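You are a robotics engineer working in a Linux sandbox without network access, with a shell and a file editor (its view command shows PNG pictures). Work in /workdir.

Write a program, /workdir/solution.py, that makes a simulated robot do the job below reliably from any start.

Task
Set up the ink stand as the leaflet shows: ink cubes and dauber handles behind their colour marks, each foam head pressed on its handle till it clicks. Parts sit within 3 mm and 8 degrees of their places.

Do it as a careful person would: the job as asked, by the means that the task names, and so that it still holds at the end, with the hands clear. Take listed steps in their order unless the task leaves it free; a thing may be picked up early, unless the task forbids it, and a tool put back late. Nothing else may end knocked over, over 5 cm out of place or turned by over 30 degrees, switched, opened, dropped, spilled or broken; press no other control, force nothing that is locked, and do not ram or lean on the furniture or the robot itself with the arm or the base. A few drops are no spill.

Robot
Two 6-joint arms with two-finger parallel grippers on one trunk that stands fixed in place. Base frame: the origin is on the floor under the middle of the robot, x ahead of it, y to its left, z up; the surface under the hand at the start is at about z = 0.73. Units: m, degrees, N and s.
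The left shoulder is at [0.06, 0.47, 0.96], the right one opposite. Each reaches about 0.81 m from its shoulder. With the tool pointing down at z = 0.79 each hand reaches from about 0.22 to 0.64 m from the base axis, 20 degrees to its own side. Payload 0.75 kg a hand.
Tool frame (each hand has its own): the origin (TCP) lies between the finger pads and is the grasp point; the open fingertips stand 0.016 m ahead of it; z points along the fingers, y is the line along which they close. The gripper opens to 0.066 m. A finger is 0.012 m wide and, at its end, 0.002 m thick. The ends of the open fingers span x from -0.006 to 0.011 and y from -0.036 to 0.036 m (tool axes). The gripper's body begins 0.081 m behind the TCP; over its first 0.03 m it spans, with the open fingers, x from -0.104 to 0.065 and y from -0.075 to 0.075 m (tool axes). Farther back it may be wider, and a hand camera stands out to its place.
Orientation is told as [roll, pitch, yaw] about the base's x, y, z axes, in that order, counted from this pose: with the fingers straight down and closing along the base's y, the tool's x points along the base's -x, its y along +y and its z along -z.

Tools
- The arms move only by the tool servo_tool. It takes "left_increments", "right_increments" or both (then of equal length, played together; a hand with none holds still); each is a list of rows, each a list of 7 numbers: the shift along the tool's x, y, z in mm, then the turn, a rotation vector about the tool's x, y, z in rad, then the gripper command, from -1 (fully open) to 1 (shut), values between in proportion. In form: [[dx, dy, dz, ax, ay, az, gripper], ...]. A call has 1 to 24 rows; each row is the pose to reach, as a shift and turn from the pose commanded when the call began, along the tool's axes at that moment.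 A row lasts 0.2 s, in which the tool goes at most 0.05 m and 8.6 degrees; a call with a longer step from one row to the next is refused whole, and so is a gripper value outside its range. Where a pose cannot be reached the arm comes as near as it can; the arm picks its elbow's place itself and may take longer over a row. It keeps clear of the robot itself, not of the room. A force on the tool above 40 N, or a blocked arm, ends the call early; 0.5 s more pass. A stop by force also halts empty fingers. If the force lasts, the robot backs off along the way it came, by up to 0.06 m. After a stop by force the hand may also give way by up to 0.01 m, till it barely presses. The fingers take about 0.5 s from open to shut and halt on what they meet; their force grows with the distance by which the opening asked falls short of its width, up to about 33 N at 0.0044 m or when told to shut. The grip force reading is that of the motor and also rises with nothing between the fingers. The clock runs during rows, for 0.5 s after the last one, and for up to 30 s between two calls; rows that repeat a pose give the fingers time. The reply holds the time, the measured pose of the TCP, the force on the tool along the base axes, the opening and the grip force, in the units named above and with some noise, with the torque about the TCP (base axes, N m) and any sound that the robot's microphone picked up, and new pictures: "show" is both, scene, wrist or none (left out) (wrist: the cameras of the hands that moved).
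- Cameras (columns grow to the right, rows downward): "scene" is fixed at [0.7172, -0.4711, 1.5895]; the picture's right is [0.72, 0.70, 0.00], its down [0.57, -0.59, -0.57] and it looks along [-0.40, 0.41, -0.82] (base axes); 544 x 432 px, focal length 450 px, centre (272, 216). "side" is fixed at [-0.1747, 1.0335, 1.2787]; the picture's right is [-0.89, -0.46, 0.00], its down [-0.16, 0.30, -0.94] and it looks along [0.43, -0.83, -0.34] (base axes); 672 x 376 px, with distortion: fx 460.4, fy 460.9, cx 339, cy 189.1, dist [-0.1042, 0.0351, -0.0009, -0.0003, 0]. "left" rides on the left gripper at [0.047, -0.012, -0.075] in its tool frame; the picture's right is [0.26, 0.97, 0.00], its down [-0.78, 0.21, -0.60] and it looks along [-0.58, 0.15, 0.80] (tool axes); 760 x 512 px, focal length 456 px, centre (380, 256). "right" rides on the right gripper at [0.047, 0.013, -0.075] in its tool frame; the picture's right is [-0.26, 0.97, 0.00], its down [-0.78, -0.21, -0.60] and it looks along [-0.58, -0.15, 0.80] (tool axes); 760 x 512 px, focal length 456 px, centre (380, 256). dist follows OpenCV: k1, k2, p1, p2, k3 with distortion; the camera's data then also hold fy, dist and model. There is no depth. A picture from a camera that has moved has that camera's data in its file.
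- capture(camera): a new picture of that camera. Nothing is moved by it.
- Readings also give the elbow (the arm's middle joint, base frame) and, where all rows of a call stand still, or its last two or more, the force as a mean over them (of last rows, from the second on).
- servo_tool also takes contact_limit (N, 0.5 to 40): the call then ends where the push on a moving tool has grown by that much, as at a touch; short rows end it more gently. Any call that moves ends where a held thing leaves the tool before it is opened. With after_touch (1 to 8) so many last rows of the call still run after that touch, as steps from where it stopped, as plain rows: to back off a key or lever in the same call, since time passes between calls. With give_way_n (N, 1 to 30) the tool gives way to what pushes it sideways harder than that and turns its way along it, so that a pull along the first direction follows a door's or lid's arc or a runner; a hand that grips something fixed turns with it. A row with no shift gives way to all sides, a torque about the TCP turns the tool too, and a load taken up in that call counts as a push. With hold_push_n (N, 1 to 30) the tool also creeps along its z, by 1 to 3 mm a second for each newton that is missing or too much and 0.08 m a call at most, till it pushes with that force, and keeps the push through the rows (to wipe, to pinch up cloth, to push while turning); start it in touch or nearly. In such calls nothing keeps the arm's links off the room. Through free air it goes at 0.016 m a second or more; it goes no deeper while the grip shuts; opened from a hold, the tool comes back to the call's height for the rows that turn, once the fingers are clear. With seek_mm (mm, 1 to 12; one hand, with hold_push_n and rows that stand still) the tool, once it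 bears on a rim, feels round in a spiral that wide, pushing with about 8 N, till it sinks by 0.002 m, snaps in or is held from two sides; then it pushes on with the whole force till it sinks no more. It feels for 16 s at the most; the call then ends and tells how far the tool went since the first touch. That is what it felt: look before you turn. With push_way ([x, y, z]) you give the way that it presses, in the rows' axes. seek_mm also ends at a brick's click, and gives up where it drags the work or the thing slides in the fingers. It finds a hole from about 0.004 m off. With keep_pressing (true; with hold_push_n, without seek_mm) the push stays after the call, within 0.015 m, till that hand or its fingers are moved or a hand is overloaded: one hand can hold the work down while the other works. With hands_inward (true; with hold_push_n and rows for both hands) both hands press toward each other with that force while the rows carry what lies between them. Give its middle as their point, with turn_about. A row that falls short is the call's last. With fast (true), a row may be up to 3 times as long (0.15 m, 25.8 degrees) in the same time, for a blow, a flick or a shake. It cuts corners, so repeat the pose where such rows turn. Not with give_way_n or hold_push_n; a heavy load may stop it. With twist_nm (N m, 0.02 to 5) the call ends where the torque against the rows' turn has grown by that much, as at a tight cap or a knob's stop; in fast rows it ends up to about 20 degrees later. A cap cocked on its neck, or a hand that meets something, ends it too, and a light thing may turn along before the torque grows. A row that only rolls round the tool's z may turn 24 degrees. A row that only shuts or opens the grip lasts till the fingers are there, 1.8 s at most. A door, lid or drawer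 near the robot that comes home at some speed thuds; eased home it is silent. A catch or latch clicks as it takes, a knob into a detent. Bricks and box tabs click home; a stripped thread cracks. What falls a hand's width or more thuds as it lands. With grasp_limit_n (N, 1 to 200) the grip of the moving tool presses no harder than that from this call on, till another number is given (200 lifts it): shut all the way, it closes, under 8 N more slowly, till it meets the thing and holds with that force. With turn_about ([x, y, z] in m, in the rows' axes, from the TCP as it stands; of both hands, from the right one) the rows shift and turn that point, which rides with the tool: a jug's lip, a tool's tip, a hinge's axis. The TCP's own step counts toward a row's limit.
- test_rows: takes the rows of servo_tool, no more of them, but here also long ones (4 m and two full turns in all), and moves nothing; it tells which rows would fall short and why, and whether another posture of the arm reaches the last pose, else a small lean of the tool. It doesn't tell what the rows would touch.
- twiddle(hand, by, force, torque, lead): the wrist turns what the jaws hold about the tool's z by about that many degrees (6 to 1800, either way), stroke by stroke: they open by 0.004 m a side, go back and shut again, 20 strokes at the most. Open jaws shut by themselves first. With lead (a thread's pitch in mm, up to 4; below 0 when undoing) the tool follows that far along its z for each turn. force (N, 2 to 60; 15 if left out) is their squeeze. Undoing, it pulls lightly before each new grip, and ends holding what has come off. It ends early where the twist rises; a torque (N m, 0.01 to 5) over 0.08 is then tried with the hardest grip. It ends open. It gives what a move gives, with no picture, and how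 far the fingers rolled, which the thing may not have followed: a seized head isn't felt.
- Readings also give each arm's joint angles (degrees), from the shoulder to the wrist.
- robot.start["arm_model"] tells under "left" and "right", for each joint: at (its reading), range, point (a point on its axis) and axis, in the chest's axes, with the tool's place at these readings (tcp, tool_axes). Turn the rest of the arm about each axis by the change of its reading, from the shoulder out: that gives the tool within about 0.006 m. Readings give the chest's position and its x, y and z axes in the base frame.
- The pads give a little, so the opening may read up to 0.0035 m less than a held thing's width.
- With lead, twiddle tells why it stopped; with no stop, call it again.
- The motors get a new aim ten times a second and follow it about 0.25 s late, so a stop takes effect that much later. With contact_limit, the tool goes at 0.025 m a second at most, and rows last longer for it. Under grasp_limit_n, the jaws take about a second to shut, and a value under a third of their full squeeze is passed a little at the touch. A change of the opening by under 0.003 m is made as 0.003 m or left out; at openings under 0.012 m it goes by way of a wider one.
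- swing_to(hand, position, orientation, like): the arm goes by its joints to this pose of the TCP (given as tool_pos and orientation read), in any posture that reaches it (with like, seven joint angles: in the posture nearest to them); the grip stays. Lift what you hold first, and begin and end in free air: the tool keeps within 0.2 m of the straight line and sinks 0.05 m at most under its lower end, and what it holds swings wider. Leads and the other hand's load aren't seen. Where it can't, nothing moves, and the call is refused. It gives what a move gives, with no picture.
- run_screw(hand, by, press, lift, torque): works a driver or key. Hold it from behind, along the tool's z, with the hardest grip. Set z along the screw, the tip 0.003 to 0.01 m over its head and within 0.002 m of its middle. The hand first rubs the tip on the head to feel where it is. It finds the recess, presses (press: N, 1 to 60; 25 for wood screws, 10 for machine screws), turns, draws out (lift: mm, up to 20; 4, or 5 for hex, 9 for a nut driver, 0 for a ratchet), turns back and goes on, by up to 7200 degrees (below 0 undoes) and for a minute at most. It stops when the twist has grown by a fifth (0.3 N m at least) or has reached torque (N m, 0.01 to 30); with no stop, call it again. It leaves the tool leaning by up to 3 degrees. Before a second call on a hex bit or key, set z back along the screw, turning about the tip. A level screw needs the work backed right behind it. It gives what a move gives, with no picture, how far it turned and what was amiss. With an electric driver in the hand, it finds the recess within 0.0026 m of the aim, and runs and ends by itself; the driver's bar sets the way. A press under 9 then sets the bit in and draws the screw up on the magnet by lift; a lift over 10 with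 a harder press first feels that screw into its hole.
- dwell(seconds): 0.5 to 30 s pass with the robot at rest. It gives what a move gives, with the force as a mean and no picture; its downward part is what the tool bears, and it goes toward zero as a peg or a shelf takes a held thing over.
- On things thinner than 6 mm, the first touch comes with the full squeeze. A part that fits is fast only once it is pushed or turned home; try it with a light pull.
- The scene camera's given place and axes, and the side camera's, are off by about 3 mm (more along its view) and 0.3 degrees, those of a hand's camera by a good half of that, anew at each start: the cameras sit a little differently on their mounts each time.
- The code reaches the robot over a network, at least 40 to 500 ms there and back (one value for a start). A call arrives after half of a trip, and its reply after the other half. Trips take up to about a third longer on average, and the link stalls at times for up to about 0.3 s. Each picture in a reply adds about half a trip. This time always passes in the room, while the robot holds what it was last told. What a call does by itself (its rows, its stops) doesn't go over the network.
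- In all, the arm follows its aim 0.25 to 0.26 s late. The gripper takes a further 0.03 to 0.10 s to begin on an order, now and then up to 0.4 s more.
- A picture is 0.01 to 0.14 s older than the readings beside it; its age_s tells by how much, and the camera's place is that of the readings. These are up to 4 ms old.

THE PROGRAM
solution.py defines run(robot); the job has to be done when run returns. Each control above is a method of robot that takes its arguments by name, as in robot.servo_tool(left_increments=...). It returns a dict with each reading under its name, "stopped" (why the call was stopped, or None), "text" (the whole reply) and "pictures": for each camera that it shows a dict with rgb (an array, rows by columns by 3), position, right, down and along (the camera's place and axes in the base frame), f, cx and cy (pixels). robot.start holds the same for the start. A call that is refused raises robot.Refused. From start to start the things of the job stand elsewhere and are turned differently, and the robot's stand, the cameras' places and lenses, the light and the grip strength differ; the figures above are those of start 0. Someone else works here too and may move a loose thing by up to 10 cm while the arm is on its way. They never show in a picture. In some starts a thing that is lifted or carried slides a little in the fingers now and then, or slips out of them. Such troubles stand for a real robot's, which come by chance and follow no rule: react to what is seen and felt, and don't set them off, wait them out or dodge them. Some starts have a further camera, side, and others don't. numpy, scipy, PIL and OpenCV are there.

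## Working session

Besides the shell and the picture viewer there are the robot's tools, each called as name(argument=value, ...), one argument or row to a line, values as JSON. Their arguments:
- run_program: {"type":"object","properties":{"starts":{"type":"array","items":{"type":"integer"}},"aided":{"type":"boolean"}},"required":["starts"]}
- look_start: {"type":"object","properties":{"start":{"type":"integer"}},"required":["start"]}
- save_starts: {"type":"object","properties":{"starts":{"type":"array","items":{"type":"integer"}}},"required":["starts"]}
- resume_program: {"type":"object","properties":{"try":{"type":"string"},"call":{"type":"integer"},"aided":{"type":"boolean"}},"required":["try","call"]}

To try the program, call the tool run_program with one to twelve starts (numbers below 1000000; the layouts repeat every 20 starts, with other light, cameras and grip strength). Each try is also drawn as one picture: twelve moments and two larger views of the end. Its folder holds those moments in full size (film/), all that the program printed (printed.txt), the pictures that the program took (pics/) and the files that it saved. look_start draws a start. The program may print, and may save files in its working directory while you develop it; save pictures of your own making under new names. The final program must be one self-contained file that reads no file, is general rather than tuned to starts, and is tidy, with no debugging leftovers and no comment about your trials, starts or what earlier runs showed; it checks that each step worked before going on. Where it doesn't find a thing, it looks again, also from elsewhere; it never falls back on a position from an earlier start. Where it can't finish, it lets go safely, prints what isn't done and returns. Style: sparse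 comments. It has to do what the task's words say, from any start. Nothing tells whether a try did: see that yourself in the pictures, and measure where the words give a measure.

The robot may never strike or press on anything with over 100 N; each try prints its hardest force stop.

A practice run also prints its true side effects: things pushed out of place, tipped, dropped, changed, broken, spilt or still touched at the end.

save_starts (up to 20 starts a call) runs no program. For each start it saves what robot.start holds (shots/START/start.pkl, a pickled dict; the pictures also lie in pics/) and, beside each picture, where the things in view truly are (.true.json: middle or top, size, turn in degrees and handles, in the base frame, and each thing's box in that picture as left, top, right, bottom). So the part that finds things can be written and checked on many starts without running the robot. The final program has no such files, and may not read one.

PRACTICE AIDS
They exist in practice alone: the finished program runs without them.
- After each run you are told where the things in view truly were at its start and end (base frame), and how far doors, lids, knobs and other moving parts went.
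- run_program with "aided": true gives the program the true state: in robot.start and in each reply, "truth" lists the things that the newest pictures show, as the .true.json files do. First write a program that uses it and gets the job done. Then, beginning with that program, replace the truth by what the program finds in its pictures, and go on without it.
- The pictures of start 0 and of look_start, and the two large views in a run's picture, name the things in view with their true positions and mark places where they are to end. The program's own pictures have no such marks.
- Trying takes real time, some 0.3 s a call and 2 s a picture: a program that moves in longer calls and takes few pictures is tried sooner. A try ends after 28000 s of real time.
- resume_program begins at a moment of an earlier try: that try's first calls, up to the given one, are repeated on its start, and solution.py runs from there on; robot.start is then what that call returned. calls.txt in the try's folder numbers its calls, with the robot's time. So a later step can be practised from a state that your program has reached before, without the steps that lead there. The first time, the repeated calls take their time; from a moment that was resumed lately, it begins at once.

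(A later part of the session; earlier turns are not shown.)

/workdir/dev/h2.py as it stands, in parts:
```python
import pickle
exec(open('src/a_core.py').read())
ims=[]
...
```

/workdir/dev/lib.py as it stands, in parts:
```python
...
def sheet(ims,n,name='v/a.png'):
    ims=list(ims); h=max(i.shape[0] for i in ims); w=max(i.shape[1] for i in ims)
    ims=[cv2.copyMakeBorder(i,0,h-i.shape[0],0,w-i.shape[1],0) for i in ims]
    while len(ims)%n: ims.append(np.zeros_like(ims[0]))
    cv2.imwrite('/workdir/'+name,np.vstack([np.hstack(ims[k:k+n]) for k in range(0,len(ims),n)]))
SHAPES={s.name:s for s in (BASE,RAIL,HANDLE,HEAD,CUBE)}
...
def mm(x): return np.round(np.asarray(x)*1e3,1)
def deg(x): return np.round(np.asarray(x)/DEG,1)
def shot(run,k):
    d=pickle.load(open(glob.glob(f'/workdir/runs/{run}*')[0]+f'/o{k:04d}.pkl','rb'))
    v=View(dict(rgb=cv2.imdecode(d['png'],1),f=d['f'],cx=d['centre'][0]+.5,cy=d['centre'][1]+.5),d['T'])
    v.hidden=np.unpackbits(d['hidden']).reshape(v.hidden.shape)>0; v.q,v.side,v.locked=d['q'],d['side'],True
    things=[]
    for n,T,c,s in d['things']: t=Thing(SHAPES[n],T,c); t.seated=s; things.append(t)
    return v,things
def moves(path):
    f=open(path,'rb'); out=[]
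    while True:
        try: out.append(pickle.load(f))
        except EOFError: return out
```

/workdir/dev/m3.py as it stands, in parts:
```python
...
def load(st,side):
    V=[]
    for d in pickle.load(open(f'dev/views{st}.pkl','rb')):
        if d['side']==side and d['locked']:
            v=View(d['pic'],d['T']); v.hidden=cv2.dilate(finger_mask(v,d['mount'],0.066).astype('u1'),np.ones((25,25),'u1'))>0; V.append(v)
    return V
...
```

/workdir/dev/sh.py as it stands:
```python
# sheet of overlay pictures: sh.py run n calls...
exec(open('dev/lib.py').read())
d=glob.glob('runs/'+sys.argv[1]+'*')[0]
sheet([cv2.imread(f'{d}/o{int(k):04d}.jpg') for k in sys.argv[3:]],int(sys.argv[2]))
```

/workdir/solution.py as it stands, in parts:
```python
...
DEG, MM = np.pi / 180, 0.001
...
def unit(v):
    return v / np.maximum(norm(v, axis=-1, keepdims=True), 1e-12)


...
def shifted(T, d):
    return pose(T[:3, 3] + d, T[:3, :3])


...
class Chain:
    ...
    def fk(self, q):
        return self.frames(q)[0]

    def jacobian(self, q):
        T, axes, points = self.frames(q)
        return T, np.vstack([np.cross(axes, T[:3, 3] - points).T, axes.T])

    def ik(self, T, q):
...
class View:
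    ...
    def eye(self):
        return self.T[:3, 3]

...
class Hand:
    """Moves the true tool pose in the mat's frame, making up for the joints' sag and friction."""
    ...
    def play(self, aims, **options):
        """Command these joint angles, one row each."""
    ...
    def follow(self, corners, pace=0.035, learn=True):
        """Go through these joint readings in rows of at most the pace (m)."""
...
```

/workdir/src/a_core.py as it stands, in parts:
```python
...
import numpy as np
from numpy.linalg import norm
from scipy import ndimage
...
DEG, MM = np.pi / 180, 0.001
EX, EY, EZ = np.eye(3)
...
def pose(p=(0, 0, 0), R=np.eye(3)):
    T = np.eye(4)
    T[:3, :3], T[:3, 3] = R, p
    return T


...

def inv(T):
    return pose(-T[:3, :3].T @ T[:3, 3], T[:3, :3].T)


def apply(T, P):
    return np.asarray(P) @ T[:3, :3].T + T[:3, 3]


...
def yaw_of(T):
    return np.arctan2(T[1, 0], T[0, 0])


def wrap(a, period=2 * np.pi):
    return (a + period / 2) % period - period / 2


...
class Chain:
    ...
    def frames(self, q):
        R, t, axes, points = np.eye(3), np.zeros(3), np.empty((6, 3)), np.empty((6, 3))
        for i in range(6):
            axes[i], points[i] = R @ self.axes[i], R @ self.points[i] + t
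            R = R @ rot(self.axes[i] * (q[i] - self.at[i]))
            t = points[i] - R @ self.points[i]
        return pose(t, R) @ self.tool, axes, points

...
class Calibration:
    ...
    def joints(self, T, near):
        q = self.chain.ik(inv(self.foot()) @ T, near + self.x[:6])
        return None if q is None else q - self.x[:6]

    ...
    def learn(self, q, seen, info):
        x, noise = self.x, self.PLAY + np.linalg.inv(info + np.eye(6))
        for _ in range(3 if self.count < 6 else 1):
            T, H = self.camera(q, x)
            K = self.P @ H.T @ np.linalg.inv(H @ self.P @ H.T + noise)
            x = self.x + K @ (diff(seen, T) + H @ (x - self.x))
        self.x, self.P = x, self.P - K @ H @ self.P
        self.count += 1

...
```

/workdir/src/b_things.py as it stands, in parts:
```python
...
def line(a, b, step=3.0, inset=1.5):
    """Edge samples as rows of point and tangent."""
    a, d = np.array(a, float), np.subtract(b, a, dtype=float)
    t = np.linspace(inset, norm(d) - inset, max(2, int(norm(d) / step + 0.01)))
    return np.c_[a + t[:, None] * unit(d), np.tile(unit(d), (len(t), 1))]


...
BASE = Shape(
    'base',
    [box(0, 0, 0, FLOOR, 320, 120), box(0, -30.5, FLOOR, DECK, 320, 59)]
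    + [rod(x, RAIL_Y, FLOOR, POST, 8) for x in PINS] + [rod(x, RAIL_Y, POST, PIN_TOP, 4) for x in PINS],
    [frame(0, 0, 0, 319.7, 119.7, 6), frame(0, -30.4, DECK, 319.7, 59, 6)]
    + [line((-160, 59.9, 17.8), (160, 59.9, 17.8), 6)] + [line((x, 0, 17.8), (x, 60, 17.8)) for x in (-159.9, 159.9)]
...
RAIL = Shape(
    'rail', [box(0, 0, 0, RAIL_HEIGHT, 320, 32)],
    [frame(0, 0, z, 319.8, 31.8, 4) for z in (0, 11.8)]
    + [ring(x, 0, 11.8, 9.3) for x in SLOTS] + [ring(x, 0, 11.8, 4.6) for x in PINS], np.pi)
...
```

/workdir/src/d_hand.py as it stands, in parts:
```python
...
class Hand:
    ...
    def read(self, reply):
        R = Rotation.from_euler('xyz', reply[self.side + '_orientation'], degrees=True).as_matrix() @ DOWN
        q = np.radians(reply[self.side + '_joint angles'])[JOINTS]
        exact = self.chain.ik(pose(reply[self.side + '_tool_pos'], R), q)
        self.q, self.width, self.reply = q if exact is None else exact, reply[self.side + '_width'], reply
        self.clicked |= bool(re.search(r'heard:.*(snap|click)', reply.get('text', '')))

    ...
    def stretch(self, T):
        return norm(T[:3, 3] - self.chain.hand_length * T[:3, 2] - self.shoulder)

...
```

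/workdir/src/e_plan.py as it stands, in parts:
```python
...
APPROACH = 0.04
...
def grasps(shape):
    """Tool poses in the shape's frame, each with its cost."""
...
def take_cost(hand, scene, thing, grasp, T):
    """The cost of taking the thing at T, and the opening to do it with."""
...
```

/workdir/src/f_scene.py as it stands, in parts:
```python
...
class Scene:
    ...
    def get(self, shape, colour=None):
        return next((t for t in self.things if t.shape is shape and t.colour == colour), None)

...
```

```bash
cd /workdir && ls runs/016_start6 | grep '^o.*jpg' | tr '\n' ' ' | tail -c 700; echo; awk '$1>=372 && $1<=440' runs/016_start6/trace.txt | grep -v settle | cut -c1-170
```

```text
o0030.jpg o0033.jpg o0039.jpg o0048.jpg o0051.jpg o0055.jpg o0061.jpg o0070.jpg o0072.jpg o0083.jpg o0086.jpg o0089.jpg o0098.jpg o0108.jpg o0111.jpg o0114.jpg o0121.jpg o0128.jpg o0130.jpg o0142.jpg o0145.jpg o0149.jpg o0156.jpg o0165.jpg o0167.jpg o0180.jpg o0183.jpg o0186.jpg o0194.jpg o0205.jpg o0207.jpg o0219.jpg o0222.jpg o0225.jpg o0234.jpg o0248.jpg o0250.jpg o0252.jpg o0262.jpg o0264.jpg o0266.jpg o0280.jpg o0283.jpg o0287.jpg o0295.jpg o0310.jpg o0313.jpg o0316.jpg o0322.jpg o0334.jpg o0337.jpg o0340.jpg o0349.jpg o0362.jpg o0365.jpg o0369.jpg o0375.jpg o0391.jpg o0393.jpg o0407.jpg o0409.jpg o0423.jpg 
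 373  584 shut 0.0258 30.1
 373  584   way right hand height 120.0 room 13.3
 375  591   base 0.84 [ 0.2 -0.4 -0.1] [-0.   0.  -0.1] True
 375  591 load green head 0.79 46 [-0.4 -0.   0.5] [ 0.1 -1.5 -0. ] [ 2.4 -0.  13.2]
 375  591 taker green handle 0.53 74 [ 0.3 -0.1  0. ] 0.0
 384  602   lower 1.0 [-1.6  0.7  5.1] [3. 4. 6.]
 385  604   lower 4.0 [-1.5  0.9  5.1] [1. 2. 8.]
 386  607   lower 5.5 [0.3 2.4 5.2] [12. 11. 11.]
 387  609   press 6 [-0.1  1.3  3.4] [1. 0. 7.] False
 388  612   press 10 [-0.7  1.   3. ] [14. 12. 14.] False
 389  615   press 14 [-1.1  0.8  2.8] [-11. -10.  15.] False
 391  621   base 0.83 [-0.1 -0.1  0.1] [0. 0. 0.] True
 391  621 load green head 0.79 46 [-0.  -0.1 -0.3] [ 0.3 -0.  -0.1] [ 2.4 -0.  12.9]
 391  621 in? [-2.   0.8  5.3] [ 0.3 -0.9 -0.2] False
 393  625   base 0.83 [0.1 0.2 0.5] [0.1 0.  0.1] False
 393  625 load green head 0.77 46 [ 0.  -0.1 -0.5] [ 0.1 -0.3 -0. ] [ 2.5 -0.1 12.4]
 393  625 taker green handle 0.54 63 [-0.4 -0.7 -0. ] -0.0
 402  639   lower 1.0 [-7.4  1.3  6.4] [-16. -14.   3.]
 403  642   lower 4.0 [-6.7  2.   5.7] [ 0.  1. 11.]
 404  644   lower 5.5 [-6.5  2.1  5.7] [-16. -13.   8.]
 405  647   press 6 [-6.6  1.9  4. ] [-6. -5.  8.] False
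 407  653   base 0.71 [-0.1 -0.5  0.9] [0.1 0.  0.1] True
 407  653 load green head 0.75 43 [-0.  -0.2 -1.1] [ 0.  -0.9 -0. ] [ 2.6 -0.3 11.2]
 407  653 in? [-10.8   1.1   6.4] [ 1.  -1.2 -0.1] False
 409  657   base 0.64 [-0.6  0.1  2. ] [0.2 0.1 0.3] True
 409  657 load green head 0.67 12 [-0.5 -0.4 -0.9] [ 0.1  0.  -0. ] [ 2.  -0.7 10.2]
 409  657 taker green handle 0.5 17 [ 0.7 -0.5  0. ] 0.0
 418  671   lower 1.0 [-30.5   1.8   1.7] [-16. -15.  -1.]
 419  672   lower 4.0 [-30.3   0.5  -0.1] [-16. -14.   0.]
 420  674   lower 5.5 [-31.3   0.8  -0.7] [-16. -14.  -1.]
 421  675   press 6 [-32.1   0.3  -3.1] [-8. -8.  1.] False
 423  678   base 0.24 [ 0.3 -1.  -0.2] [ 0.   0.  -0.1] True
 423  678 load green head 0.79 7 [0.9 1.1 0.9] [-0.1  0.3 -0. ] [ 2.9  0.4 11.1]
 423  678 in? [-64.5   2.4  -7.8] [-0.9  1.3  0.2] False
 425  681   base 0.29 [0.5 0.4 0. ] [ 0.   0.  -0.2] True
 425  681 load green head 0.84 7 [ 0.1  0.2 -0.1] [-0.   0.1 -0. ] [ 3.   0.6 11. ]
 425  681 TROUBLE the base is not where it was
 426  683   way right hand height 168.1 room 20.0
 428  687   base 0.33 [-0.4  0.5 -0.1] [-0.1 -0.   0.3] True
 428  687   way right hand height 210.0 room 20.0
 430  693   base 0.2 [-0.5 -0.  -0.1] [-0.1 -0.   0.3] True
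 430  693   way right hand height 209.8 room 20.0
 432  700   base 0.31 [ 0.5 -0.7 -0.2] [ 0.1  0.  -0.5] True
 432  701   way right hand height 204.1 room 20.0
 434  707   way right hand height 210.0 room 20.0
 436  713   base 0.34 [-1.   0.4  0.2] [ 0.  -0.   0.1] True
 436  715   way right hand height 210.0 room 20.0
 438  724   base 0.28 [0.4 0.3 0.2] [ 0.2  0.  -0.4] True
 438  727   way right hand height 210.0 room 20.0
 440  736   base 0.3 [0.2 0.5 0.8] [ 0.3  0.  -0.4] True
 440  739   way right hand height 210.0 room 20.0
```

```bash
cd /workdir && awk '$1>=374 && $1<=424' runs/016_start6/trace.txt | grep -E 'settle|STOP|SOUND|lower' | cut -c1-120; python dev/sh.py 016_start6 2 375 391 407 423
```

```text
 376  592   settle [-2.1 -1.2 -0.7] [ 0.4  0.  -0.3]
 377  593   settle [-2.6 -0.2 -0.5] [ 0.   0.1 -0.1]
 378  594   settle [-2.6 -0.1 -0.6] [0.  0.1 0. ]
 379  595   settle [-2.1 -1.1 -0.2] [-0.3 -0.   0. ]
 380  596   settle [-2.  -0.9 -2.2] [-0.1 -0.2 -0.1]
 381  598   settle [-1.8 -0.4  1.3] [-0.2  0.1  0.2]
 382  599   settle [-2.   0.2  1.5] [-0.1  0.2 -0.3]
 383  600   settle [-2.8 -0.5  0.3] [-0.1  0.3  0. ]
 384  602   lower 1.0 [-1.6  0.7  5.1] [3. 4. 6.]
 385  604   lower 4.0 [-1.5  0.9  5.1] [1. 2. 8.]
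 386  607   lower 5.5 [0.3 2.4 5.2] [12. 11. 11.]
 394  626   settle [-7.4  1.3 -1.3] [-0.1 -0.2 -0.1]
 395  627   settle [-8.5  1.7 -0.5] [0.1 0.1 0. ]
 396  628   settle [-7.8  0.9 -0.2] [0.1 0.1 0. ]
 397  629   settle [-7.9  0.8 -0.1] [0.1 0.1 0. ]
 398  631   settle [-7.8 -0.4 -1.5] [-0.3  0.1  0.1]
 399  633   settle [-9.1 -0.  -1.3] [ 0.2 -0.  -0.2]
 400  635   settle [-9.6 -1.1 -1.5] [-0.   0.1  0.2]
 401  637   settle [-9.2 -0.3 -1.3] [-0.1  0.   0.1]
 402  639   lower 1.0 [-7.4  1.3  6.4] [-16. -14.   3.]
 403  642   lower 4.0 [-6.7  2.   5.7] [ 0.  1. 11.]
 404  644   lower 5.5 [-6.5  2.1  5.7] [-16. -13.   8.]
 410  659   settle [-30.3   2.3  -2.5] [-0.2  0.2  0. ]
 411  661   settle [-29.8   1.   -1.1] [ 0.1 -0.1  0. ]
 412  662   settle [-30.9   1.   -3. ] [ 0.1 -0.1  0.1]
 413  664   settle [-32.3  -0.7  -2.2] [-0.   0.1 -0.1]
 414  665   settle [-31.6   0.5  -2.6] [ 0.1  0.  -0.1]
 415  666   settle [-31.6   1.   -2.8] [0.1 0.  0.1]
 416  668   settle [-32.1   1.5  -2.7] [-0.1  0.1 -0.2]
 417  669   settle [-31.    1.5  -2.2] [-0.1 -0.1  0. ]
 418  671   lower 1.0 [-30.5   1.8   1.7] [-16. -15.  -1.]
 419  672   lower 4.0 [-30.3   0.5  -0.1] [-16. -14.   0.]
 420  674   lower 5.5 [-31.3   0.8  -0.7] [-16. -14.  -1.]
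```

View /workdir/v/a.png

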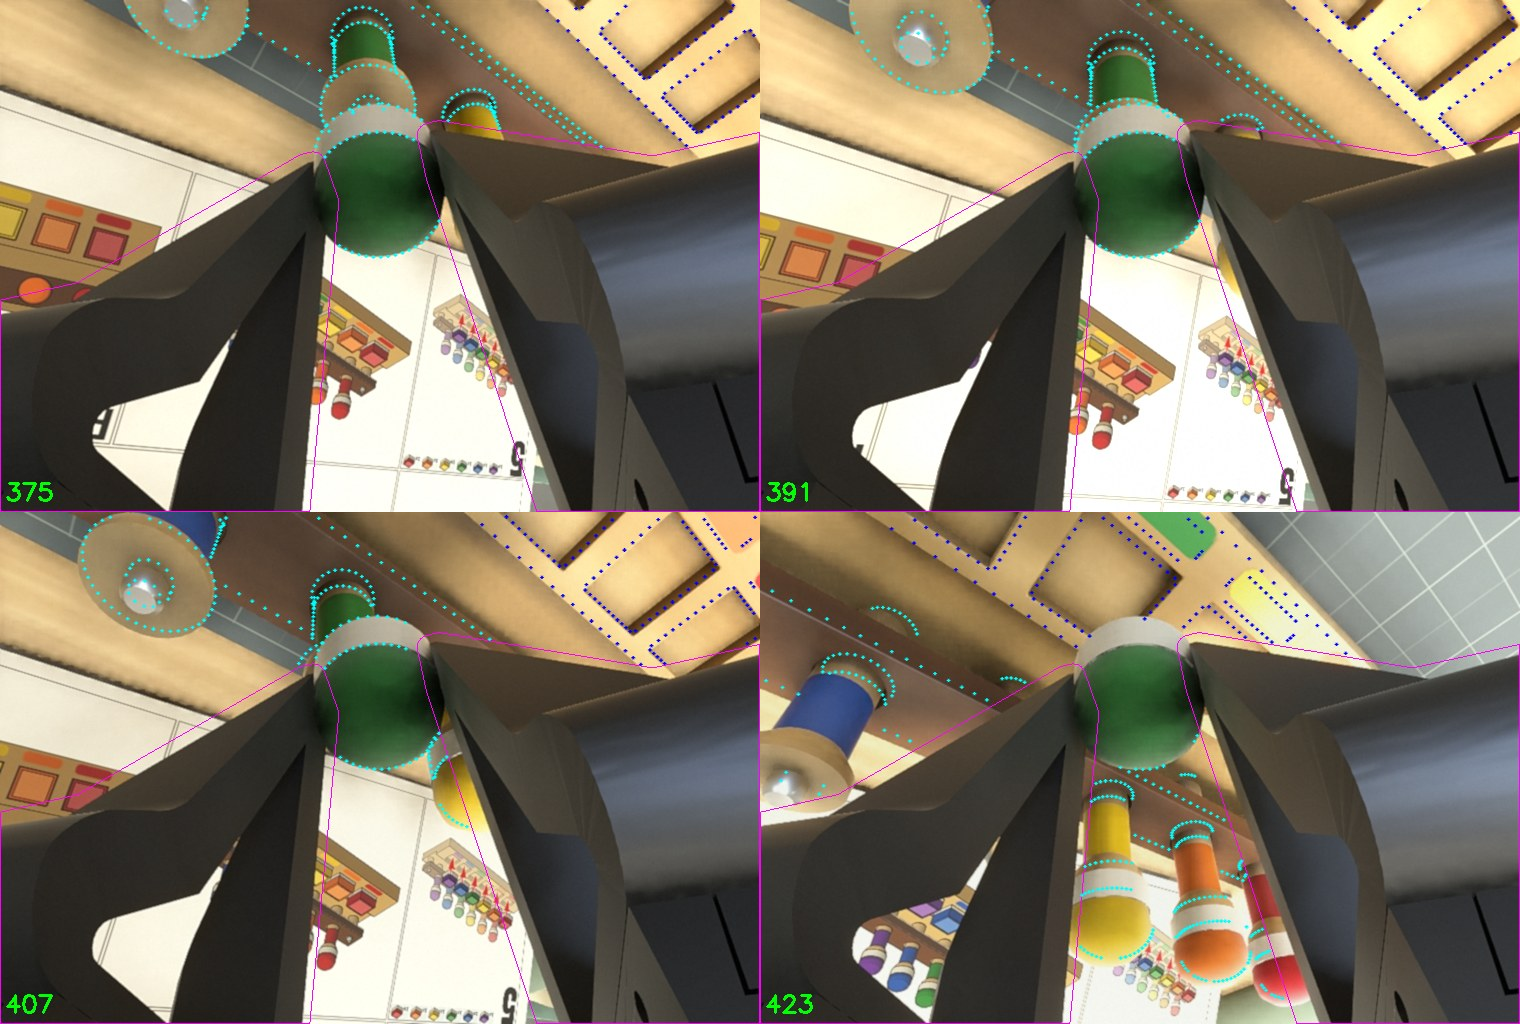

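```bash
cd /workdir && cat > dev/m1.py <<'E'
exec(open('dev/lib.py').read())
np.set_printoptions(precision=1)
for c,side,q0,cor,aim,q,bias,f in moves(glob.glob('runs/'+sys.argv[1]+'*')[0]+'/moves.pkl'):
    if int(sys.argv[2])<=c<=int(sys.argv[3]): print(c,side[0],'goal',deg(cor[-1]),'aim-goal',deg(aim-cor[-1]),'q-goal',deg(q-cor[-1]),'bias',deg(bias))
E
python dev/m1.py 016_start6 374 412; python - <<'E'
import pickle
s=pickle.load(open('/workdir/shots/0/start.pkl','rb'))
print(s['arm_model']['right']['range'])
E
sed -n '376,378p;393,396p' runs/016_start6/calls.txt | cut -c1-400
```

```text
374 r goal [41.1 52.6 45.2  5.7 67.8 -4.4] aim-goal [ 0.1 -0.6 -0.7  0.1  0.1  0.1] q-goal [-0.1 -0.2  0.2  0.2  0.2 -0.5] bias [-0.   0.1 -0.4 -0.1  0.   0.1]
376 r goal [41.3 54.3 43.1  5.5 69.8 -4.2] aim-goal [ 0.1 -0.6 -0.7 -0.   0.   0.2] q-goal [-0.2 -0.6  1.2  0.3 -0.9  0. ] bias [-0.   0.1 -0.3 -0.   0.1 -0. ]
377 r goal [41.3 54.3 43.1  5.5 69.8 -4.2] aim-goal [ 0.2 -0.4 -0.9 -0.1  0.2  0. ] q-goal [-0.  -0.1  0.2  0.1 -0.1  0.1] bias [-0.1 -0.1 -0.1  0.1 -0.1 -0. ]
378 r goal [41.3 54.3 43.1  5.5 69.8 -4.2] aim-goal [ 0.1 -0.4 -1.  -0.1  0.2 -0.2] q-goal [-0.  -0.   0.2  0.1 -0.  -0. ] bias [-0.1 -0.1 -0.1  0.1 -0.1 -0. ]
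379 r goal [41.3 54.3 43.1  5.5 69.8 -4.2] aim-goal [ 0.1 -0.4 -1.  -0.1  0.2  0.2] q-goal [-0.  -0.1  0.1 -0.2  0.1 -0. ] bias [-0.1 -0.1  0.   0.1 -0.1 -0. ]
380 r goal [41.3 54.5 43.5  5.5 69.2 -4.3] aim-goal [ 0.1 -0.3 -0.1  0.1 -0.2  0. ] q-goal [ 0.  -0.2  0.7 -0.2 -0.6  0.1] bias [-0.1 -0.1  0.   0.  -0.1 -0. ]
381 r goal [41.3 54.5 43.5  5.5 69.2 -4.3] aim-goal [ 0.1 -0.3 -1.3  0.2  0.4 -0.2] q-goal [-0.   0.1 -0.5 -0.1  0.6 -0.2] bias [-0.1 -0.2  0.2 -0.  -0.3 -0. ]
382 r goal [41.3 54.5 43.5  5.5 69.2 -4.3] aim-goal [ 0.1 -2.3 -0.1  0.2 -0.2  0.3] q-goal [-0.   0.2 -0.6  0.   0.6  0.3] bias [-0.1 -0.2  0.1 -0.  -0.1 -0.1]
383 r goal [41.3 54.5 43.5  5.5 69.2 -4.3] aim-goal [ 0.1 -2.3  0.1  0.1 -0.3 -0.2] q-goal [-0.   0.  -0.2  0.1  0.4 -0. ] bias [-0.1 -0.1 -0.1 -0.   0.1  0. ]
384 r goal [41.3 54.6 43.8  5.5 68.7 -4.3] aim-goal [ 0.1 -0.4  0.1  0.  -0.5  0. ] q-goal [ 0.  -0.2  0.2 -0.1 -0.4 -0.1] bias [-0.1 -0.1 -0.2 -0.   0.2 -0. ]
385 r goal [41.3 54.8 44.1  5.5 68.3 -4.3] aim-goal [ 0.1 -0.4  0.1  0.2 -0.5  0.2] q-goal [ 0.  -0.3 -0.2 -0.1  0.1 -0.1] bias [-0.1 -0.1 -0.2 -0.   0.2 -0. ]
386 r goal [41.3 54.9 44.2  5.5 68.1 -4.3] aim-goal [-0.  -0.4  0.1  0.2 -0.5  0.2] q-goal [ 0.  -0.4 -0.  -0.1 -0.6  0.1] bias [-0.1 -0.1 -0.2 -0.   0.2 -0. ]
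392 r goal [41.7 52.3 46.2  5.3 67.8 -3.7] aim-goal [ 0.2 -2.3  0.1  0.  -0.1  0.2] q-goal [ 0.2  0.3 -0.5 -0.2  0.4  0.2] bias [-0.1 -0.1 -0.2 -0.   0.2 -0. ]
394 r goal [41.5 53.  45.7  6.1 68.8 -5. ] aim-goal [-0.  -0.4 -0.9  0.2 -0.1 -0.2] q-goal [ 0.1  0.4 -0.5 -0.3  0.1  0.2] bias [-0.1 -0.1 -0.2 -0.   0.2 -0. ]
395 r goal [41.5 53.  45.7  6.1 68.8 -5. ] aim-goal [-0.1 -2.4  0.3  0.3 -0.5 -0.3] q-goal [ 0.1  0.2 -0.4  0.1  0.1  0. ] bias [-0.   0.  -0.3 -0.1  0.3  0.1]
396 r goal [41.5 53.  45.7  6.1 68.8 -5. ] aim-goal [-0.1 -2.5  0.4  0.1 -0.5 -0.1] q-goal [-0.   0.2 -0.4  0.1  0.2 -0.1] bias [-0.   0.1 -0.4 -0.1  0.3  0.1]
397 r goal [41.5 53.  45.7  6.1 68.8 -5. ] aim-goal [ 0.  -2.5  0.5  0.  -0.6  0.1] q-goal [-0.   0.1 -0.3  0.1  0.2 -0.1] bias [-0.   0.1 -0.6 -0.1  0.4  0.1]
398 r goal [41.5 53.2 46.   6.1 68.3 -5. ] aim-goal [ 0.  -0.6  0.6 -0.  -0.6  0.1] q-goal [-0.   0.3 -0.4 -0.2  0.4 -0.1] bias [-0.   0.1 -0.6 -0.   0.4  0.1]
399 r goal [41.5 53.2 46.   6.1 68.3 -5. ] aim-goal [ 0.  -2.7  0.7  0.2 -0.7  0.2] q-goal [-0.  -0.4  1.   0.1 -0.7  0.1] bias [-0.   0.2 -0.8 -0.1  0.5  0. ]
400 r goal [41.5 53.2 46.   6.1 68.3 -5. ] aim-goal [ 0.  -0.6 -0.5  0.  -0.2 -0.3] q-goal [-0.  -0.5  1.1  0.1 -0.5 -0.3] bias [-0.   0.1 -0.6 -0.   0.3  0.1]
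401 r goal [41.5 53.2 46.   6.1 68.3 -5. ] aim-goal [ 0.2 -0.4 -0.6 -0.  -0.1  0.2] q-goal [ 0.  -0.3  0.7 -0.  -0.3 -0.1] bias [-0.  -0.  -0.4  0.   0.2 -0. ]
402 r goal [41.5 53.4 46.3  6.1 67.8 -5. ] aim-goal [ 0.  -0.3 -0.8  0.1 -0.3  0.2] q-goal [-0.  -0.  -0.4  0.   0.2  0. ] bias [-0.  -0.1 -0.2 -0.   0.1 -0. ]
403 r goal [41.5 53.6 46.5  6.1 67.4 -5.1] aim-goal [ 0.  -0.3  0.2  0.1 -0.3 -0.2] q-goal [-0.  -0.3 -0.3  0.1 -0.1  0.1] bias [-0.  -0.1 -0.2 -0.   0.1 -0. ]
404 r goal [41.5 53.7 46.7  6.1 67.2 -5.1] aim-goal [ 0.  -0.3  0.2 -0.  -0.3 -0.2] q-goal [-0.  -0.3 -0.5  0.1  0.2  0.1] bias [-0.  -0.1 -0.2 -0.   0.1 -0. ]
408 r goal [43.  48.4 53.8  5.6 64.7 -3.5] aim-goal [ 0.1 -2.3  0.2 -0.  -0.3  0.2] q-goal [ 0.2 -0.   0.1 -0.1  0.1  0.3] bias [-0.  -0.1 -0.2 -0.   0.1 -0. ]
410 r goal [43.  49.2 53.5  6.8 65.8 -7.3] aim-goal [-0.1 -0.3 -0.8  0.2  0.  -0.2] q-goal [ 0.   0.7 -1.3  0.   0.8  0. ] bias [-0.  -0.1 -0.2 -0.   0.1 -0. ]
411 r goal [43.  49.2 53.5  6.8 65.8 -7.3] aim-goal [-0.1 -0.5 -0.6  0.2 -0.1 -0.2] q-goal [-0.1  0.  -0.2 -0.   0.1 -0.1] bias [-0.   0.1 -0.4  0.   0.3 -0. ]
412 r goal [43.  49.2 53.5  6.8 65.8 -7.3] aim-goal [-0.1 -0.5 -0.6  0.2 -0.2 -0.1] q-goal [-0.  -0.1  0.3  0.  -0.4 -0.1] bias [-0.1  0.1 -0.5  0.   0.3 -0.1]
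[[-175.0, 175.0], [-104.0, 70.0], [0.0, 0.0], [2.0, 178.0], [-175.0, 175.0], [-105.0, 126.0], [-175.0, 175.0]]
376 544.2 s servo_tool
377 545.2 s servo_tool
378 546.3 s servo_tool
393 563.2 s servo_tool
394 564.6 s servo_tool
395 565.6 s servo_tool
396 566.7 s servo_tool
```

```bash
cd /workdir && cat > dev/m2.py <<'E'
exec(open('dev/lib.py').read())
for k in (310,337,362,375,391,393,407,409,423):
    v,th=shot('016_start6',k); b=[t for t in th if t.shape is BASE][0]
    print(k, '%.2e %.2e'%(np.linalg.det(v.T[:3,:3])-1, np.linalg.det(b.T[:3,:3])-1))
E
python dev/m2.py
```

```text
310 -6.64e-06 -1.33e-05
337 -2.12e-04 -4.25e-04
362 -8.49e-04 -1.70e-03
375 -3.39e-03 -6.77e-03
391 -6.77e-03 -1.35e-02
393 -1.35e-02 -2.68e-02
407 -2.68e-02 -5.29e-02
409 -5.29e-02 -1.03e-01
423 8.88e-16 -1.03e-01
```

```bash
cd /workdir && python - <<'E'
import re
p='src/a_core.py'; s=open(p).read()
s=s.replace('''def inv(T):
    return pose(-T[:3, :3].T @ T[:3, 3], T[:3, :3].T)


''','').replace('from numpy.linalg import norm','from numpy.linalg import inv, norm').replace('np.linalg.inv(','inv(')
open(p,'w').write(s)
p='src/b_things.py'; s=open(p).read()
open(p,'w').write(s.replace('np.linalg.inv(','inv('))
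E
cat >> dev/lib.py <<'E'
def state(run,k=None):
    d=glob.glob(f'/workdir/runs/{run}*')[0]
    ks=sorted(int(f.split('state')[-1][:-4]) for f in glob.glob(d+'/state*.pkl'))
    k=ks[0] if k is None else max(x for x in ks if x<=k)
    class U(pickle.Unpickler):
        def persistent_load(self,key):
            kind,n=key.split(':')
            return SHAPES[n] if kind=='shape' else None if kind=='robot' else globals()[n]
    return U(open(f'{d}/state{k}.pkl','rb')).load()
E
cat > dev/d1.py <<'E'
exec(open('dev/lib.py').read())
job=state('016_start7'); sc=job.scene; b=sc.base
print(mm(b.T[:3,3]),deg(yaw_of(b.T)), mm(sc.get(RAIL).T[:3,3]), deg(yaw_of(sc.get(RAIL).T)), job.hands[0].chain.hand_length, [mm(h.shoulder) for h in job.hands])
for c,g in grasps(BASE):
    for h in job.hands:
        T=b.T@g
        if h.stretch(T)<0.615: print(h,round(c,1),deg(np.arcsin(g[1,2])),mm(h.stretch(T)),mm(h.stretch(T@pose(-EZ*APPROACH))), take_cost(h,sc,b,g,b.T), h.joints(T) is not None)
E
python dev/d1.py; cat dev/q1.py
```

```text
[590.2 -19.7   0. ] -90.0 [455.3 -19.8   0. ] 90.0 0.19982927713425797 [array([ 70.5, 469.2, 221.9]), array([  60.6, -470.4,  219.8])]
right hand 1.7 26.0 612.3 601.6 (inf, 0) False
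right hand 2.2 30.0 600.7 588.1 (inf, 0) False
right hand 2.2 30.0 603.5 591.0 (inf, 0) False
right hand 2.9 34.0 595.3 581.0 (inf, 0) False
left hand 3.6 38.0 611.6 596.7 (inf, 0) False
right hand 3.6 38.0 587.7 571.8 (inf, 0) False
# offline planner check from truth-like scenes
exec(open('dev/c4.py').read().split('def edge_map')[0])
def trace(*a): print('     ',*a)
np.set_printoptions(legacy='1.25')
import contextlib
class Refused(Exception): pass
def hd(T): return int(np.arctan2(-T[0,1],T[1,1])/DEG)
def txt(p,shape): return f"{p.hand.side[0]}{p.cost:.1f}/t{np.arcsin(p.grasp[0,2])/DEG:.0f}/{hd(p.start@p.grasp)}>{hd(p.end@p.grasp)}"+(f"/s{p.grasp[0,3]*1e3:.0f}" if shape is RAIL else '')
for st in map(int,sys.argv[1:]):
    V,b,r=scene(st); H,_=load_survey(st); x,y=b.T[:2,3]; H=list(H.values())
    S=Scene(); S.things=[b,r]; S.home=b.T[:3,3]; S.find(V,((x-0.25,x+0.15),(y-0.46,y+0.46)))
    for t in S.things[2:]:
        if t.colour is None: t.colour=next((k for k in range(6) if S.get(t.shape,k) is None),None)
    c=np.vstack([t.corners[:,:2] for t in S.things]); S.bounds=c.min(0),c.max(0)
    out=[]; t0=time.time()
    d=plan_drag(H,S)
    if d: out.append('drag '+str(mm((d.end-d.start)[:2,3]))+txt(d,BASE)); S.move_base(d.end)
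    out.append('%.0fs'%(time.time()-t0))
    for shape,colour in [(RAIL,None)]+list(itertools.product((HANDLE,HEAD,CUBE),range(6))):
        t=S.get(shape,colour)
        if t is None: out.append('missing'); continue
        p=plan_move(H,S,t,t.T,S.place_of(t)); s=''
        if p is None or p.cost>6:
            rl=plan_relay(H,S,t,S.place_of(t),p.cost-2 if p else np.inf)
            if rl: s='['+txt(rl,shape)+'@%d,%d]'%tuple(rl.end[:2,3]*1000); t.T=rl.end; p=plan_move(H,S,t,t.T,S.place_of(t))
        out.append(s+('--' if p is None else txt(p,shape)))
        t.T,t.seated=S.place_of(t),True
    print(st,'%.0fs'%(time.time()-t0),' '.join(out))
```

```bash
cd /workdir && cat >> dev/d1.py <<'E'
for c,g in grasps(BASE):
    h=job.hands[1]; T=b.T@g
    if h.stretch(T)<0.603:
        wrist = T[:3, 3] - h.chain.hand_length * T[:3, 2] - h.shoulder
        swing, heading = np.arctan2(wrist[1], wrist[0]), np.arctan2(-T[0, 1], T[1, 1])
        near = np.array([-h.sign * swing, 30 * DEG, 80 * DEG, 0, 60 * DEG, h.sign * wrap(heading - swing)])
        print(deg(heading),deg(near), deg(h.cal.joints(T,near)), deg(h.chain.limits.T))
E
python dev/d1.py | tail -8
```

```text
left hand 3.6 38.0 611.6 596.7 (inf, 0) False
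right hand 3.6 38.0 587.7 571.8 (inf, 0) False
-180.0 [  48.6   30.    80.     0.    60.  -131.4] [  48.5   72.6   26.4  -24.7   65.3 -126.3] [[-175. -104.    2. -175. -105. -175.]
 [ 175.   70.  178.  175.  126.  175.]]
0.0 [49.2 30.  80.   0.  60.  49.2] [ 49.1  69.9  32.7 -29.7  60.3  58.1] [[-175. -104.    2. -175. -105. -175.]
 [ 175.   70.  178.  175.  126.  175.]]
0.0 [50.1 30.  80.   0.  60.  50.1] [ 50.   67.4  39.4 -35.9  55.5  64.3] [[-175. -104.    2. -175. -105. -175.]
 [ 175.   70.  178.  175.  126.  175.]]
```

```bash
cd /workdir && awk '$1>=285 && $1<=366' runs/016_start6/trace.txt | grep -E 'lower|press|in\?|SOUND|seated' | cut -c1-110; echo; grep -E 'lower|in\?|PLAN' runs/016_start7/trace.txt | cut -c1-90 | head -60
```

```text
 303  454   lower 1.0 [ 0.5 -0.7  4.6] [-1.  1.  4.]
 304  457   lower 4.0 [-0.4 -0.   1.4] [ 3. -2.  5.]
 305  460   lower 5.5 [-0.4  0.1  1.2] [-6.  4.  5.]
 306  463   press 6 [-0.9  0.5 -1. ] [-14.   9.   3.] False
 307  467 SOUND ['heard: snap']
 307  467   press 10 [-0.5  0.7 -2.2] [ 5. -4.  7.] True
 308  470   press 14 [-0.2  0.6 -2.6] [11. -8. 15.] True
 310  476 in? [-0.   0.9  0.4] [-0.8 -0.1 -0.1] True
 313  480 seated red head 0.81 87 [-1.   0.   0.2] [-0.9 -0.6 -0. ] (27, 0.71)
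 327  501   lower 1.0 [-0.9  0.9  1. ] [ 9. -7.  4.]
 328  504   lower 4.0 [-0.6  0.7  2.4] [-18.  14.   1.]
 329  507   lower 5.5 [ 2.3 -1.5  2.8] [-8.  6.  2.]
 330  510   press 6 [-0.3  0.6 -2.2] [ 13. -11.   6.] False
 331  514 SOUND ['heard: snap']
 331  514   press 10 [-0.7  1.  -2.9] [-14.  12.   6.] True
 332  517   press 14 [-0.3  0.5 -3.2] [-6.  5. 11.] True
 334  523 in? [-0.5  1.1  0. ] [-0.   0.3  0.7] True
 337  528 seated orange head 0.83 88 [-0.9  0.4  0.4] [ 0.2 -0.1 -0. ] (49, 0.77)
 357  557   lower 1.0 [ 2.  -0.6  8.2] [ 21. -18.  -1.]
 358  559 SOUND ['heard: snap']
 358  559   lower 4.0 [ 1.6 -0.9 -0.6] [-8.  8.  6.]
 359  562   lower 5.5 [ 1.6 -0.8 -0.2] [ 9. -8. -5.]
 360  565   press 6 [ 0.6 -0.  -2.6] [-7.  6.  3.] True
 362  568 in? [ 1.1 -0.2  1.5] [ 0.4 -0.7  0.3] True
 365  572 seated yellow head 0.81 81 [ 0.8 -0.4  0.2] [ 0.3 -0.  -0. ] (75, 0.82)

  35   62 PLAN red cube left hand 2.48 tilt 15.0 [-0.2  0.  29.3] 54.0 to [566.2  95.3  18
  50   87   lower 1.0 [-0.4  1.1  7.3] [ 27. -17.  -6.]
  51   88   lower 4.0 [ 0.9 -0.7  6.4] [-20.  14.   5.]
  52   90   lower 6.8 [ 1.2 -0.8  6.2] [12. -5. 10.]
  53   93 in? [ 0.9 -1.   6.6] [-0.4 -0.3  0.1] False
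  59   99   lower 1.0 [ 2.3 -2.4 10.5] [-2.  1.  4.]
  60  101   lower 4.0 [ 0.9 -1.2  6.5] [ 16. -10.   8.]
  61  104   lower 6.8 [ 0.9 -1.2  6.4] [12. -7. 11.]
  62  106 in? [ 1.  -1.1  6.6] [-0.6 -0.3  0.1] False
  70  115   lower 1.0 [-0.7  1.2  4.5] [10. -7.  3.]
  71  117   lower 4.0 [0.1 0.5 3.1] [-20.  13.   3.]
  72  118   lower 6.8 [0.1 0.6 0.3] [-14.   8.   4.]
  73  121 in? [0.1 0.8 0.7] [ 0.4 -0.1  0. ] False
  76  126 PLAN orange cube left hand 5.28 tilt 26.0 [-2.1  0.  30.2] 54.0 to [566.1  49.2 
  90  145   lower 1.0 [-1.4  0.5  2.9] [ 5. -4.  3.]
  91  148   lower 4.0 [-0.1  0.2  1.9] [-18.  18.   3.]
  92  150   lower 6.8 [-0.  -0.   0.7] [ 20. -21.  -6.]
  93  153 in? [ 2.1 -0.   0.2] [-0.5 -0.3  0.8] False
  96  159 PLAN green cube right hand 6.27 tilt -30.0 [ 7.2  0.  27.9] 54.0 to [566.4 -43. 
 113  189   lower 1.0 [1.1 0.2 7. ] [-16. -18.   2.]
 114  191   lower 4.0 [2.  0.5 5.8] [2. 1. 7.]
 115  193   lower 6.8 [2.5 0.9 5.9] [-17. -18.   8.]
 116  196 in? [2.1 1.  6. ] [ 0.3 -0.1  0.4] False
 123  205   lower 1.0 [0.5 0.8 5.7] [-16. -20.   4.]
 124  207   lower 4.0 [0.  0.8 5.1] [15. 18. -6.]
 125  210   lower 6.8 [0.4 0.8 5.3] [-14. -14.  10.]
 126  213 in? [0.1 1.  5.1] [0.2 0.3 0.2] False
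 135  223   lower 1.0 [ 2.7  2.5 11.9] [21. 21. -6.]
 136  225 in? [ 2.5  2.7 11.9] [ 0.6 -0.1 -0. ] False
 145  234   lower 1.0 [2.2 2.  9.1] [ -9. -10.   4.]
 146  237   lower 4.0 [2.5 0.  6.3] [-3. -4.  6.]
 147  240   lower 6.8 [3.1 0.5 6.2] [-5. -4.  8.]
 148  243 in? [2.8 1.  6. ] [ 0.3 -0.6  0.3] False
 164  276 PLAN blue cube right hand 2.9 tilt 21.0 [-1.2  0.  29.9] 54.0 to [566.4 -88.6  1
 183  301   lower 1.0 [0.4 0.  6.2] [-2. -2.  4.]
 184  304   lower 4.0 [0.1 1.2 3.1] [-0.  0.  3.]
 185  306   lower 6.8 [-0.5  0.1  0.1] [-0.  1.  6.]
 186  309 in? [-0.1  0.1  0.3] [ 0.1  0.1 -0.3] False
 189  314 PLAN purple cube right hand 2.19 tilt 8.0 [ 1.1  0.  28.4] 54.0 to [ 566.3 -134.
 208  335   lower 1.0 [ 2.5  0.3 12.8] [ 5.  3. -2.]
 209  337 in? [ 2.6  0.6 13.1] [-0.1 -0.4  0. ] False
 218  348   lower 1.0 [1.2 0.7 6.6] [-23. -14.   4.]
 219  351   lower 4.0 [0.8 0.8 6.2] [-14.  -8.   8.]
 220  354   lower 6.8 [0.8 0.7 6.2] [-7. -3. 10.]
 221  357 in? [0.8 1.2 6.2] [-0.1 -0.1 -0. ] False
 228  366   lower 1.0 [-1.5 -1.5  1.2] [26. 15. -4.]
 229  369   lower 4.0 [-1.1 -1.   1.7] [-21. -13.   1.]
 230  371   lower 6.8 [-0.1 -0.2  0.4] [4. 2. 3.]
 231  374 in? [0.3 0.2 0.6] [-0.5 -0.1  0. ] False
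 234  379 PLAN green cube right hand 5.34 tilt 30.0 [-2.8  0.  30.4] 54.0 to [566.2 -42.9 
 252  404   lower 1.0 [-0.3 -0.7  5.3] [0. 1. 4.]
 253  406   lower 4.0 [0.1 0.9 3.9] [-11. -12.   5.]
 254  409   lower 6.8 [-0.1  0.7  0. ] [-7. -7.  4.]
 255  411 in? [-0.5  0.4  0.2] [-0.2  0.1  0.4] False
```

```bash
cd /workdir && cat > dev/m3.py <<'E'
exec(open('dev/lib.py').read())
ims=[]
for run in sys.argv[1:]:
    job=state(run); H={h.side:h for h in job.hands}
    M=moves(glob.glob('runs/'+run+'*')[0]+'/moves.pkl')
    for j in (0,1,2,4):
        im=np.full((380,380,3),255,'u1')
        for k in range(-3,4): cv2.line(im,(190+60*k,0),(190+60*k,380),(210,210,210) if k else (0,0,0)); cv2.line(im,(0,190+60*k),(380,190+60*k),(210,210,210) if k else (0,0,0))
        for c,side,q0,cor,aim,q,bias,f in M:
            if np.abs(cor[-1]-q0).max()>3*DEG: continue
            h=H[side]; T,axes,points=h.chain.frames(q); lever=np.cross(axes,apply(T,-0.1*EZ)-points)[:,2]
            x=(aim-h.SAG*lever-q0)[j]/DEG; y=(q-q0)[j]/DEG
            cv2.circle(im,(int(190+60*x),int(190-60*y)),2,(0,0,255) if side=='left' else (255,0,0),-1)
        cv2.putText(im,f'{run} j{j}',(5,15),0,0.5,(0,0,0)); ims.append(im)
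sheet(ims,4)
E
python dev/m3.py 016_start6 016_start7
```

```text
(no output)
```

View /workdir/v/a.png

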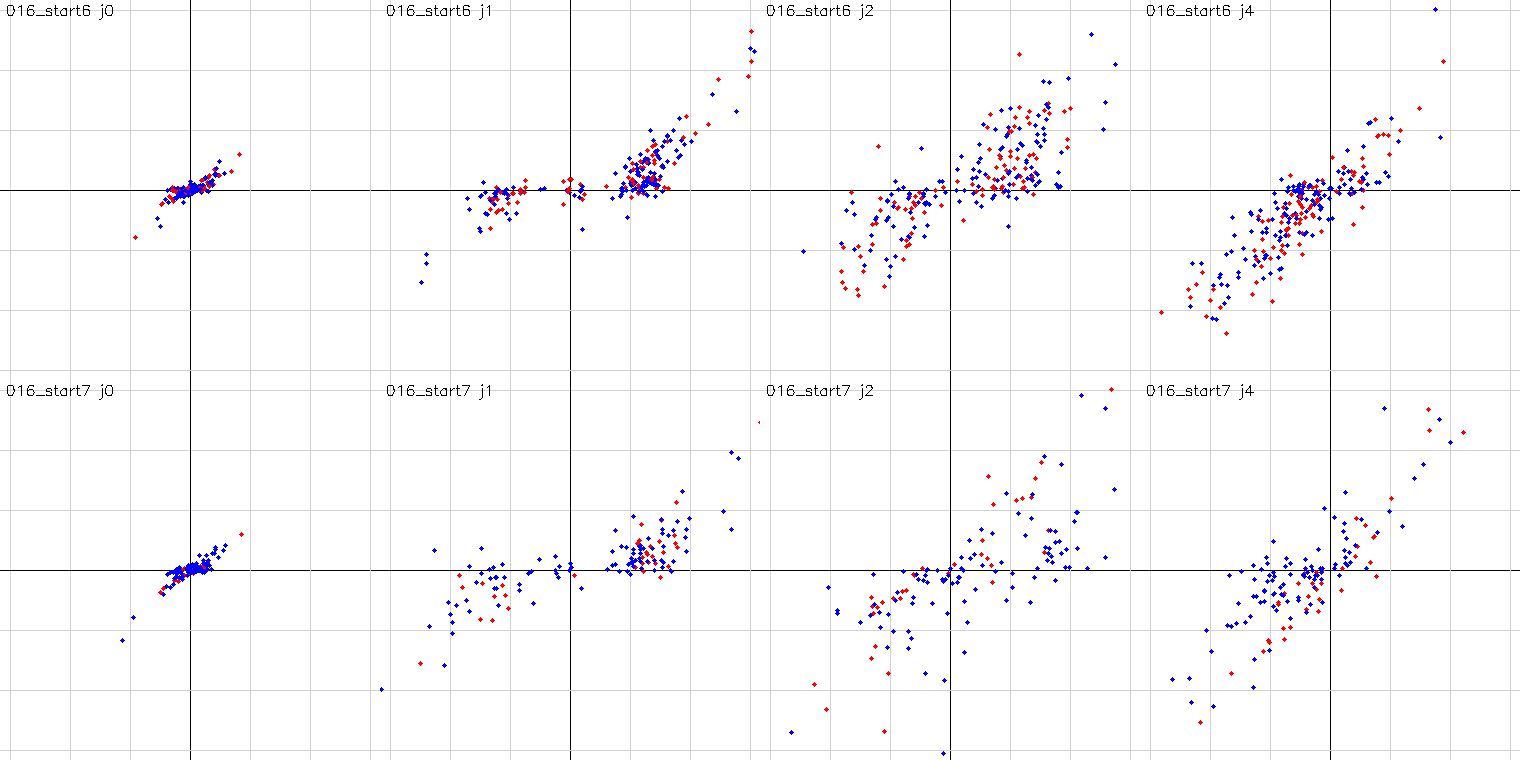

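```bash
cd /workdir && cat > dev/exp1.py <<'E'


def run(robot):
    h = Hand(robot, 'right'); ch = h.chain
    q0 = np.radians([42, 45, 45, 5, 75, -4])
    h.follow([q0]); h.follow([q0])
    T0 = ch.fk(h.aim); r = unit(T0[:3, 3] - ch.hand_length * T0[:3, 2] - ch.shoulder)
    log_ = []
    def note(tag):
        J = ch.jacobian(h.q)[1]
        tau = J.T @ np.r_[h.reply['right_ft_force'], h.reply['right_torque']]
        log_.append((tag, h.aim.copy(), h.q.copy(), tau))
    for mode in (0, 1, 2):
        for s in list(np.arange(0, -3.1, -0.3)) + list(np.arange(-3, 0.1, 0.3)):
            q = ch.ik(shifted(T0, r * s * MM), h.aim)
            e = np.eye(6)[5] * DEG
            h.play([[q] * 3, [q + 1.5 * e, q - 1.5 * e, q, q], [q + 0.4 * e, q - 0.4 * e, q, q]][mode]); note((mode, s))
    import pickle; pickle.dump(log_, open('log.pkl', 'wb'))
E
cat src/*.py dev/exp1.py | grep -v '#D$' > solution.py
```

```text
(no output)
```

run_program(
  starts=[0],
)

```text
start 0: the program ran to its end; ended at 97 s after 69 calls; force stops 0; side effects: none; picture: runs/017_start0/film.png
truly, at the start (base frame, m): ink stand base middle [0.48, -0.02, 0.765], turned -90.0 degrees; dauber rail middle [0.324, -0.023, 0.745], turned -114.0 degrees; ink cube middle [0.329, 0.256, 0.75], turned -83.0 degrees; dauber handle middle [0.432, 0.188, 0.775], turned -90.0 degrees; ink cube middle [0.524, 0.319, 0.75], turned -83.0 degrees; dauber handle middle [0.53, 0.256, 0.775], turned -90.0 degrees; ink cube middle [0.339, 0.321, 0.75], turned -95.0 degrees; dauber handle middle [0.343, 0.189, 0.775], turned -90.0 degrees; ink cube middle [0.429, -0.298, 0.75], turned -82.0 degrees; dauber handle middle [0.521, -0.362, 0.775], turned -90.0 degrees; ink cube middle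 [0.531, -0.295, 0.75], turned -103.0 degrees; dauber handle middle [0.336, -0.292, 0.775], turned -90.0 degrees; ink cube middle [0.338, -0.359, 0.75], turned -95.0 degrees; dauber handle middle [0.429, -0.359, 0.775], turned -90.0 degrees; foam head middle [0.531, 0.187, 0.751], turned -90.0 degrees; foam head middle [0.424, 0.255, 0.751], turned -90.0 degrees
truly, at the end (base frame, m): ink stand base middle [0.48, -0.02, 0.765], turned -90.0 degrees; dauber rail middle [0.324, -0.023, 0.745], turned -114.0 degrees; ink cube middle [0.329, 0.256, 0.75], turned -83.0 degrees; dauber handle middle [0.432, 0.188, 0.775], turned -90.0 degrees; ink cube middle [0.524, 0.319, 0.75], turned -83.0 degrees; dauber handle middle [0.53, 0.256, 0.775], turned -90.0 degrees; ink cube middle [0.339, 0.321, 0.75], turned -95.0 degrees; dauber handle middle [0.343, 0.189, 0.775], turned -90.0 degrees; ink cube middle [0.429, -0.298, 0.75], turned -82.0 degrees; dauber handle middle [0.521, -0.362, 0.775], turned -90.0 degrees; ink cube middle [0.531, -0.295, 0.75], turned -103.0 degrees; dauber handle middle [0.336, -0.292, 0.775], turned -90.0 degrees; ink cube middle [0.338, -0.359, 0.75], turned -95.0 degrees; dauber handle middle [0.429, -0.359, 0.775], turned -90.0 degrees; foam head middle [0.531, 0.187, 0.751], turned -90.0 degrees; foam head middle [0.424, 0.255, 0.751], turned -90.0 degrees
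```

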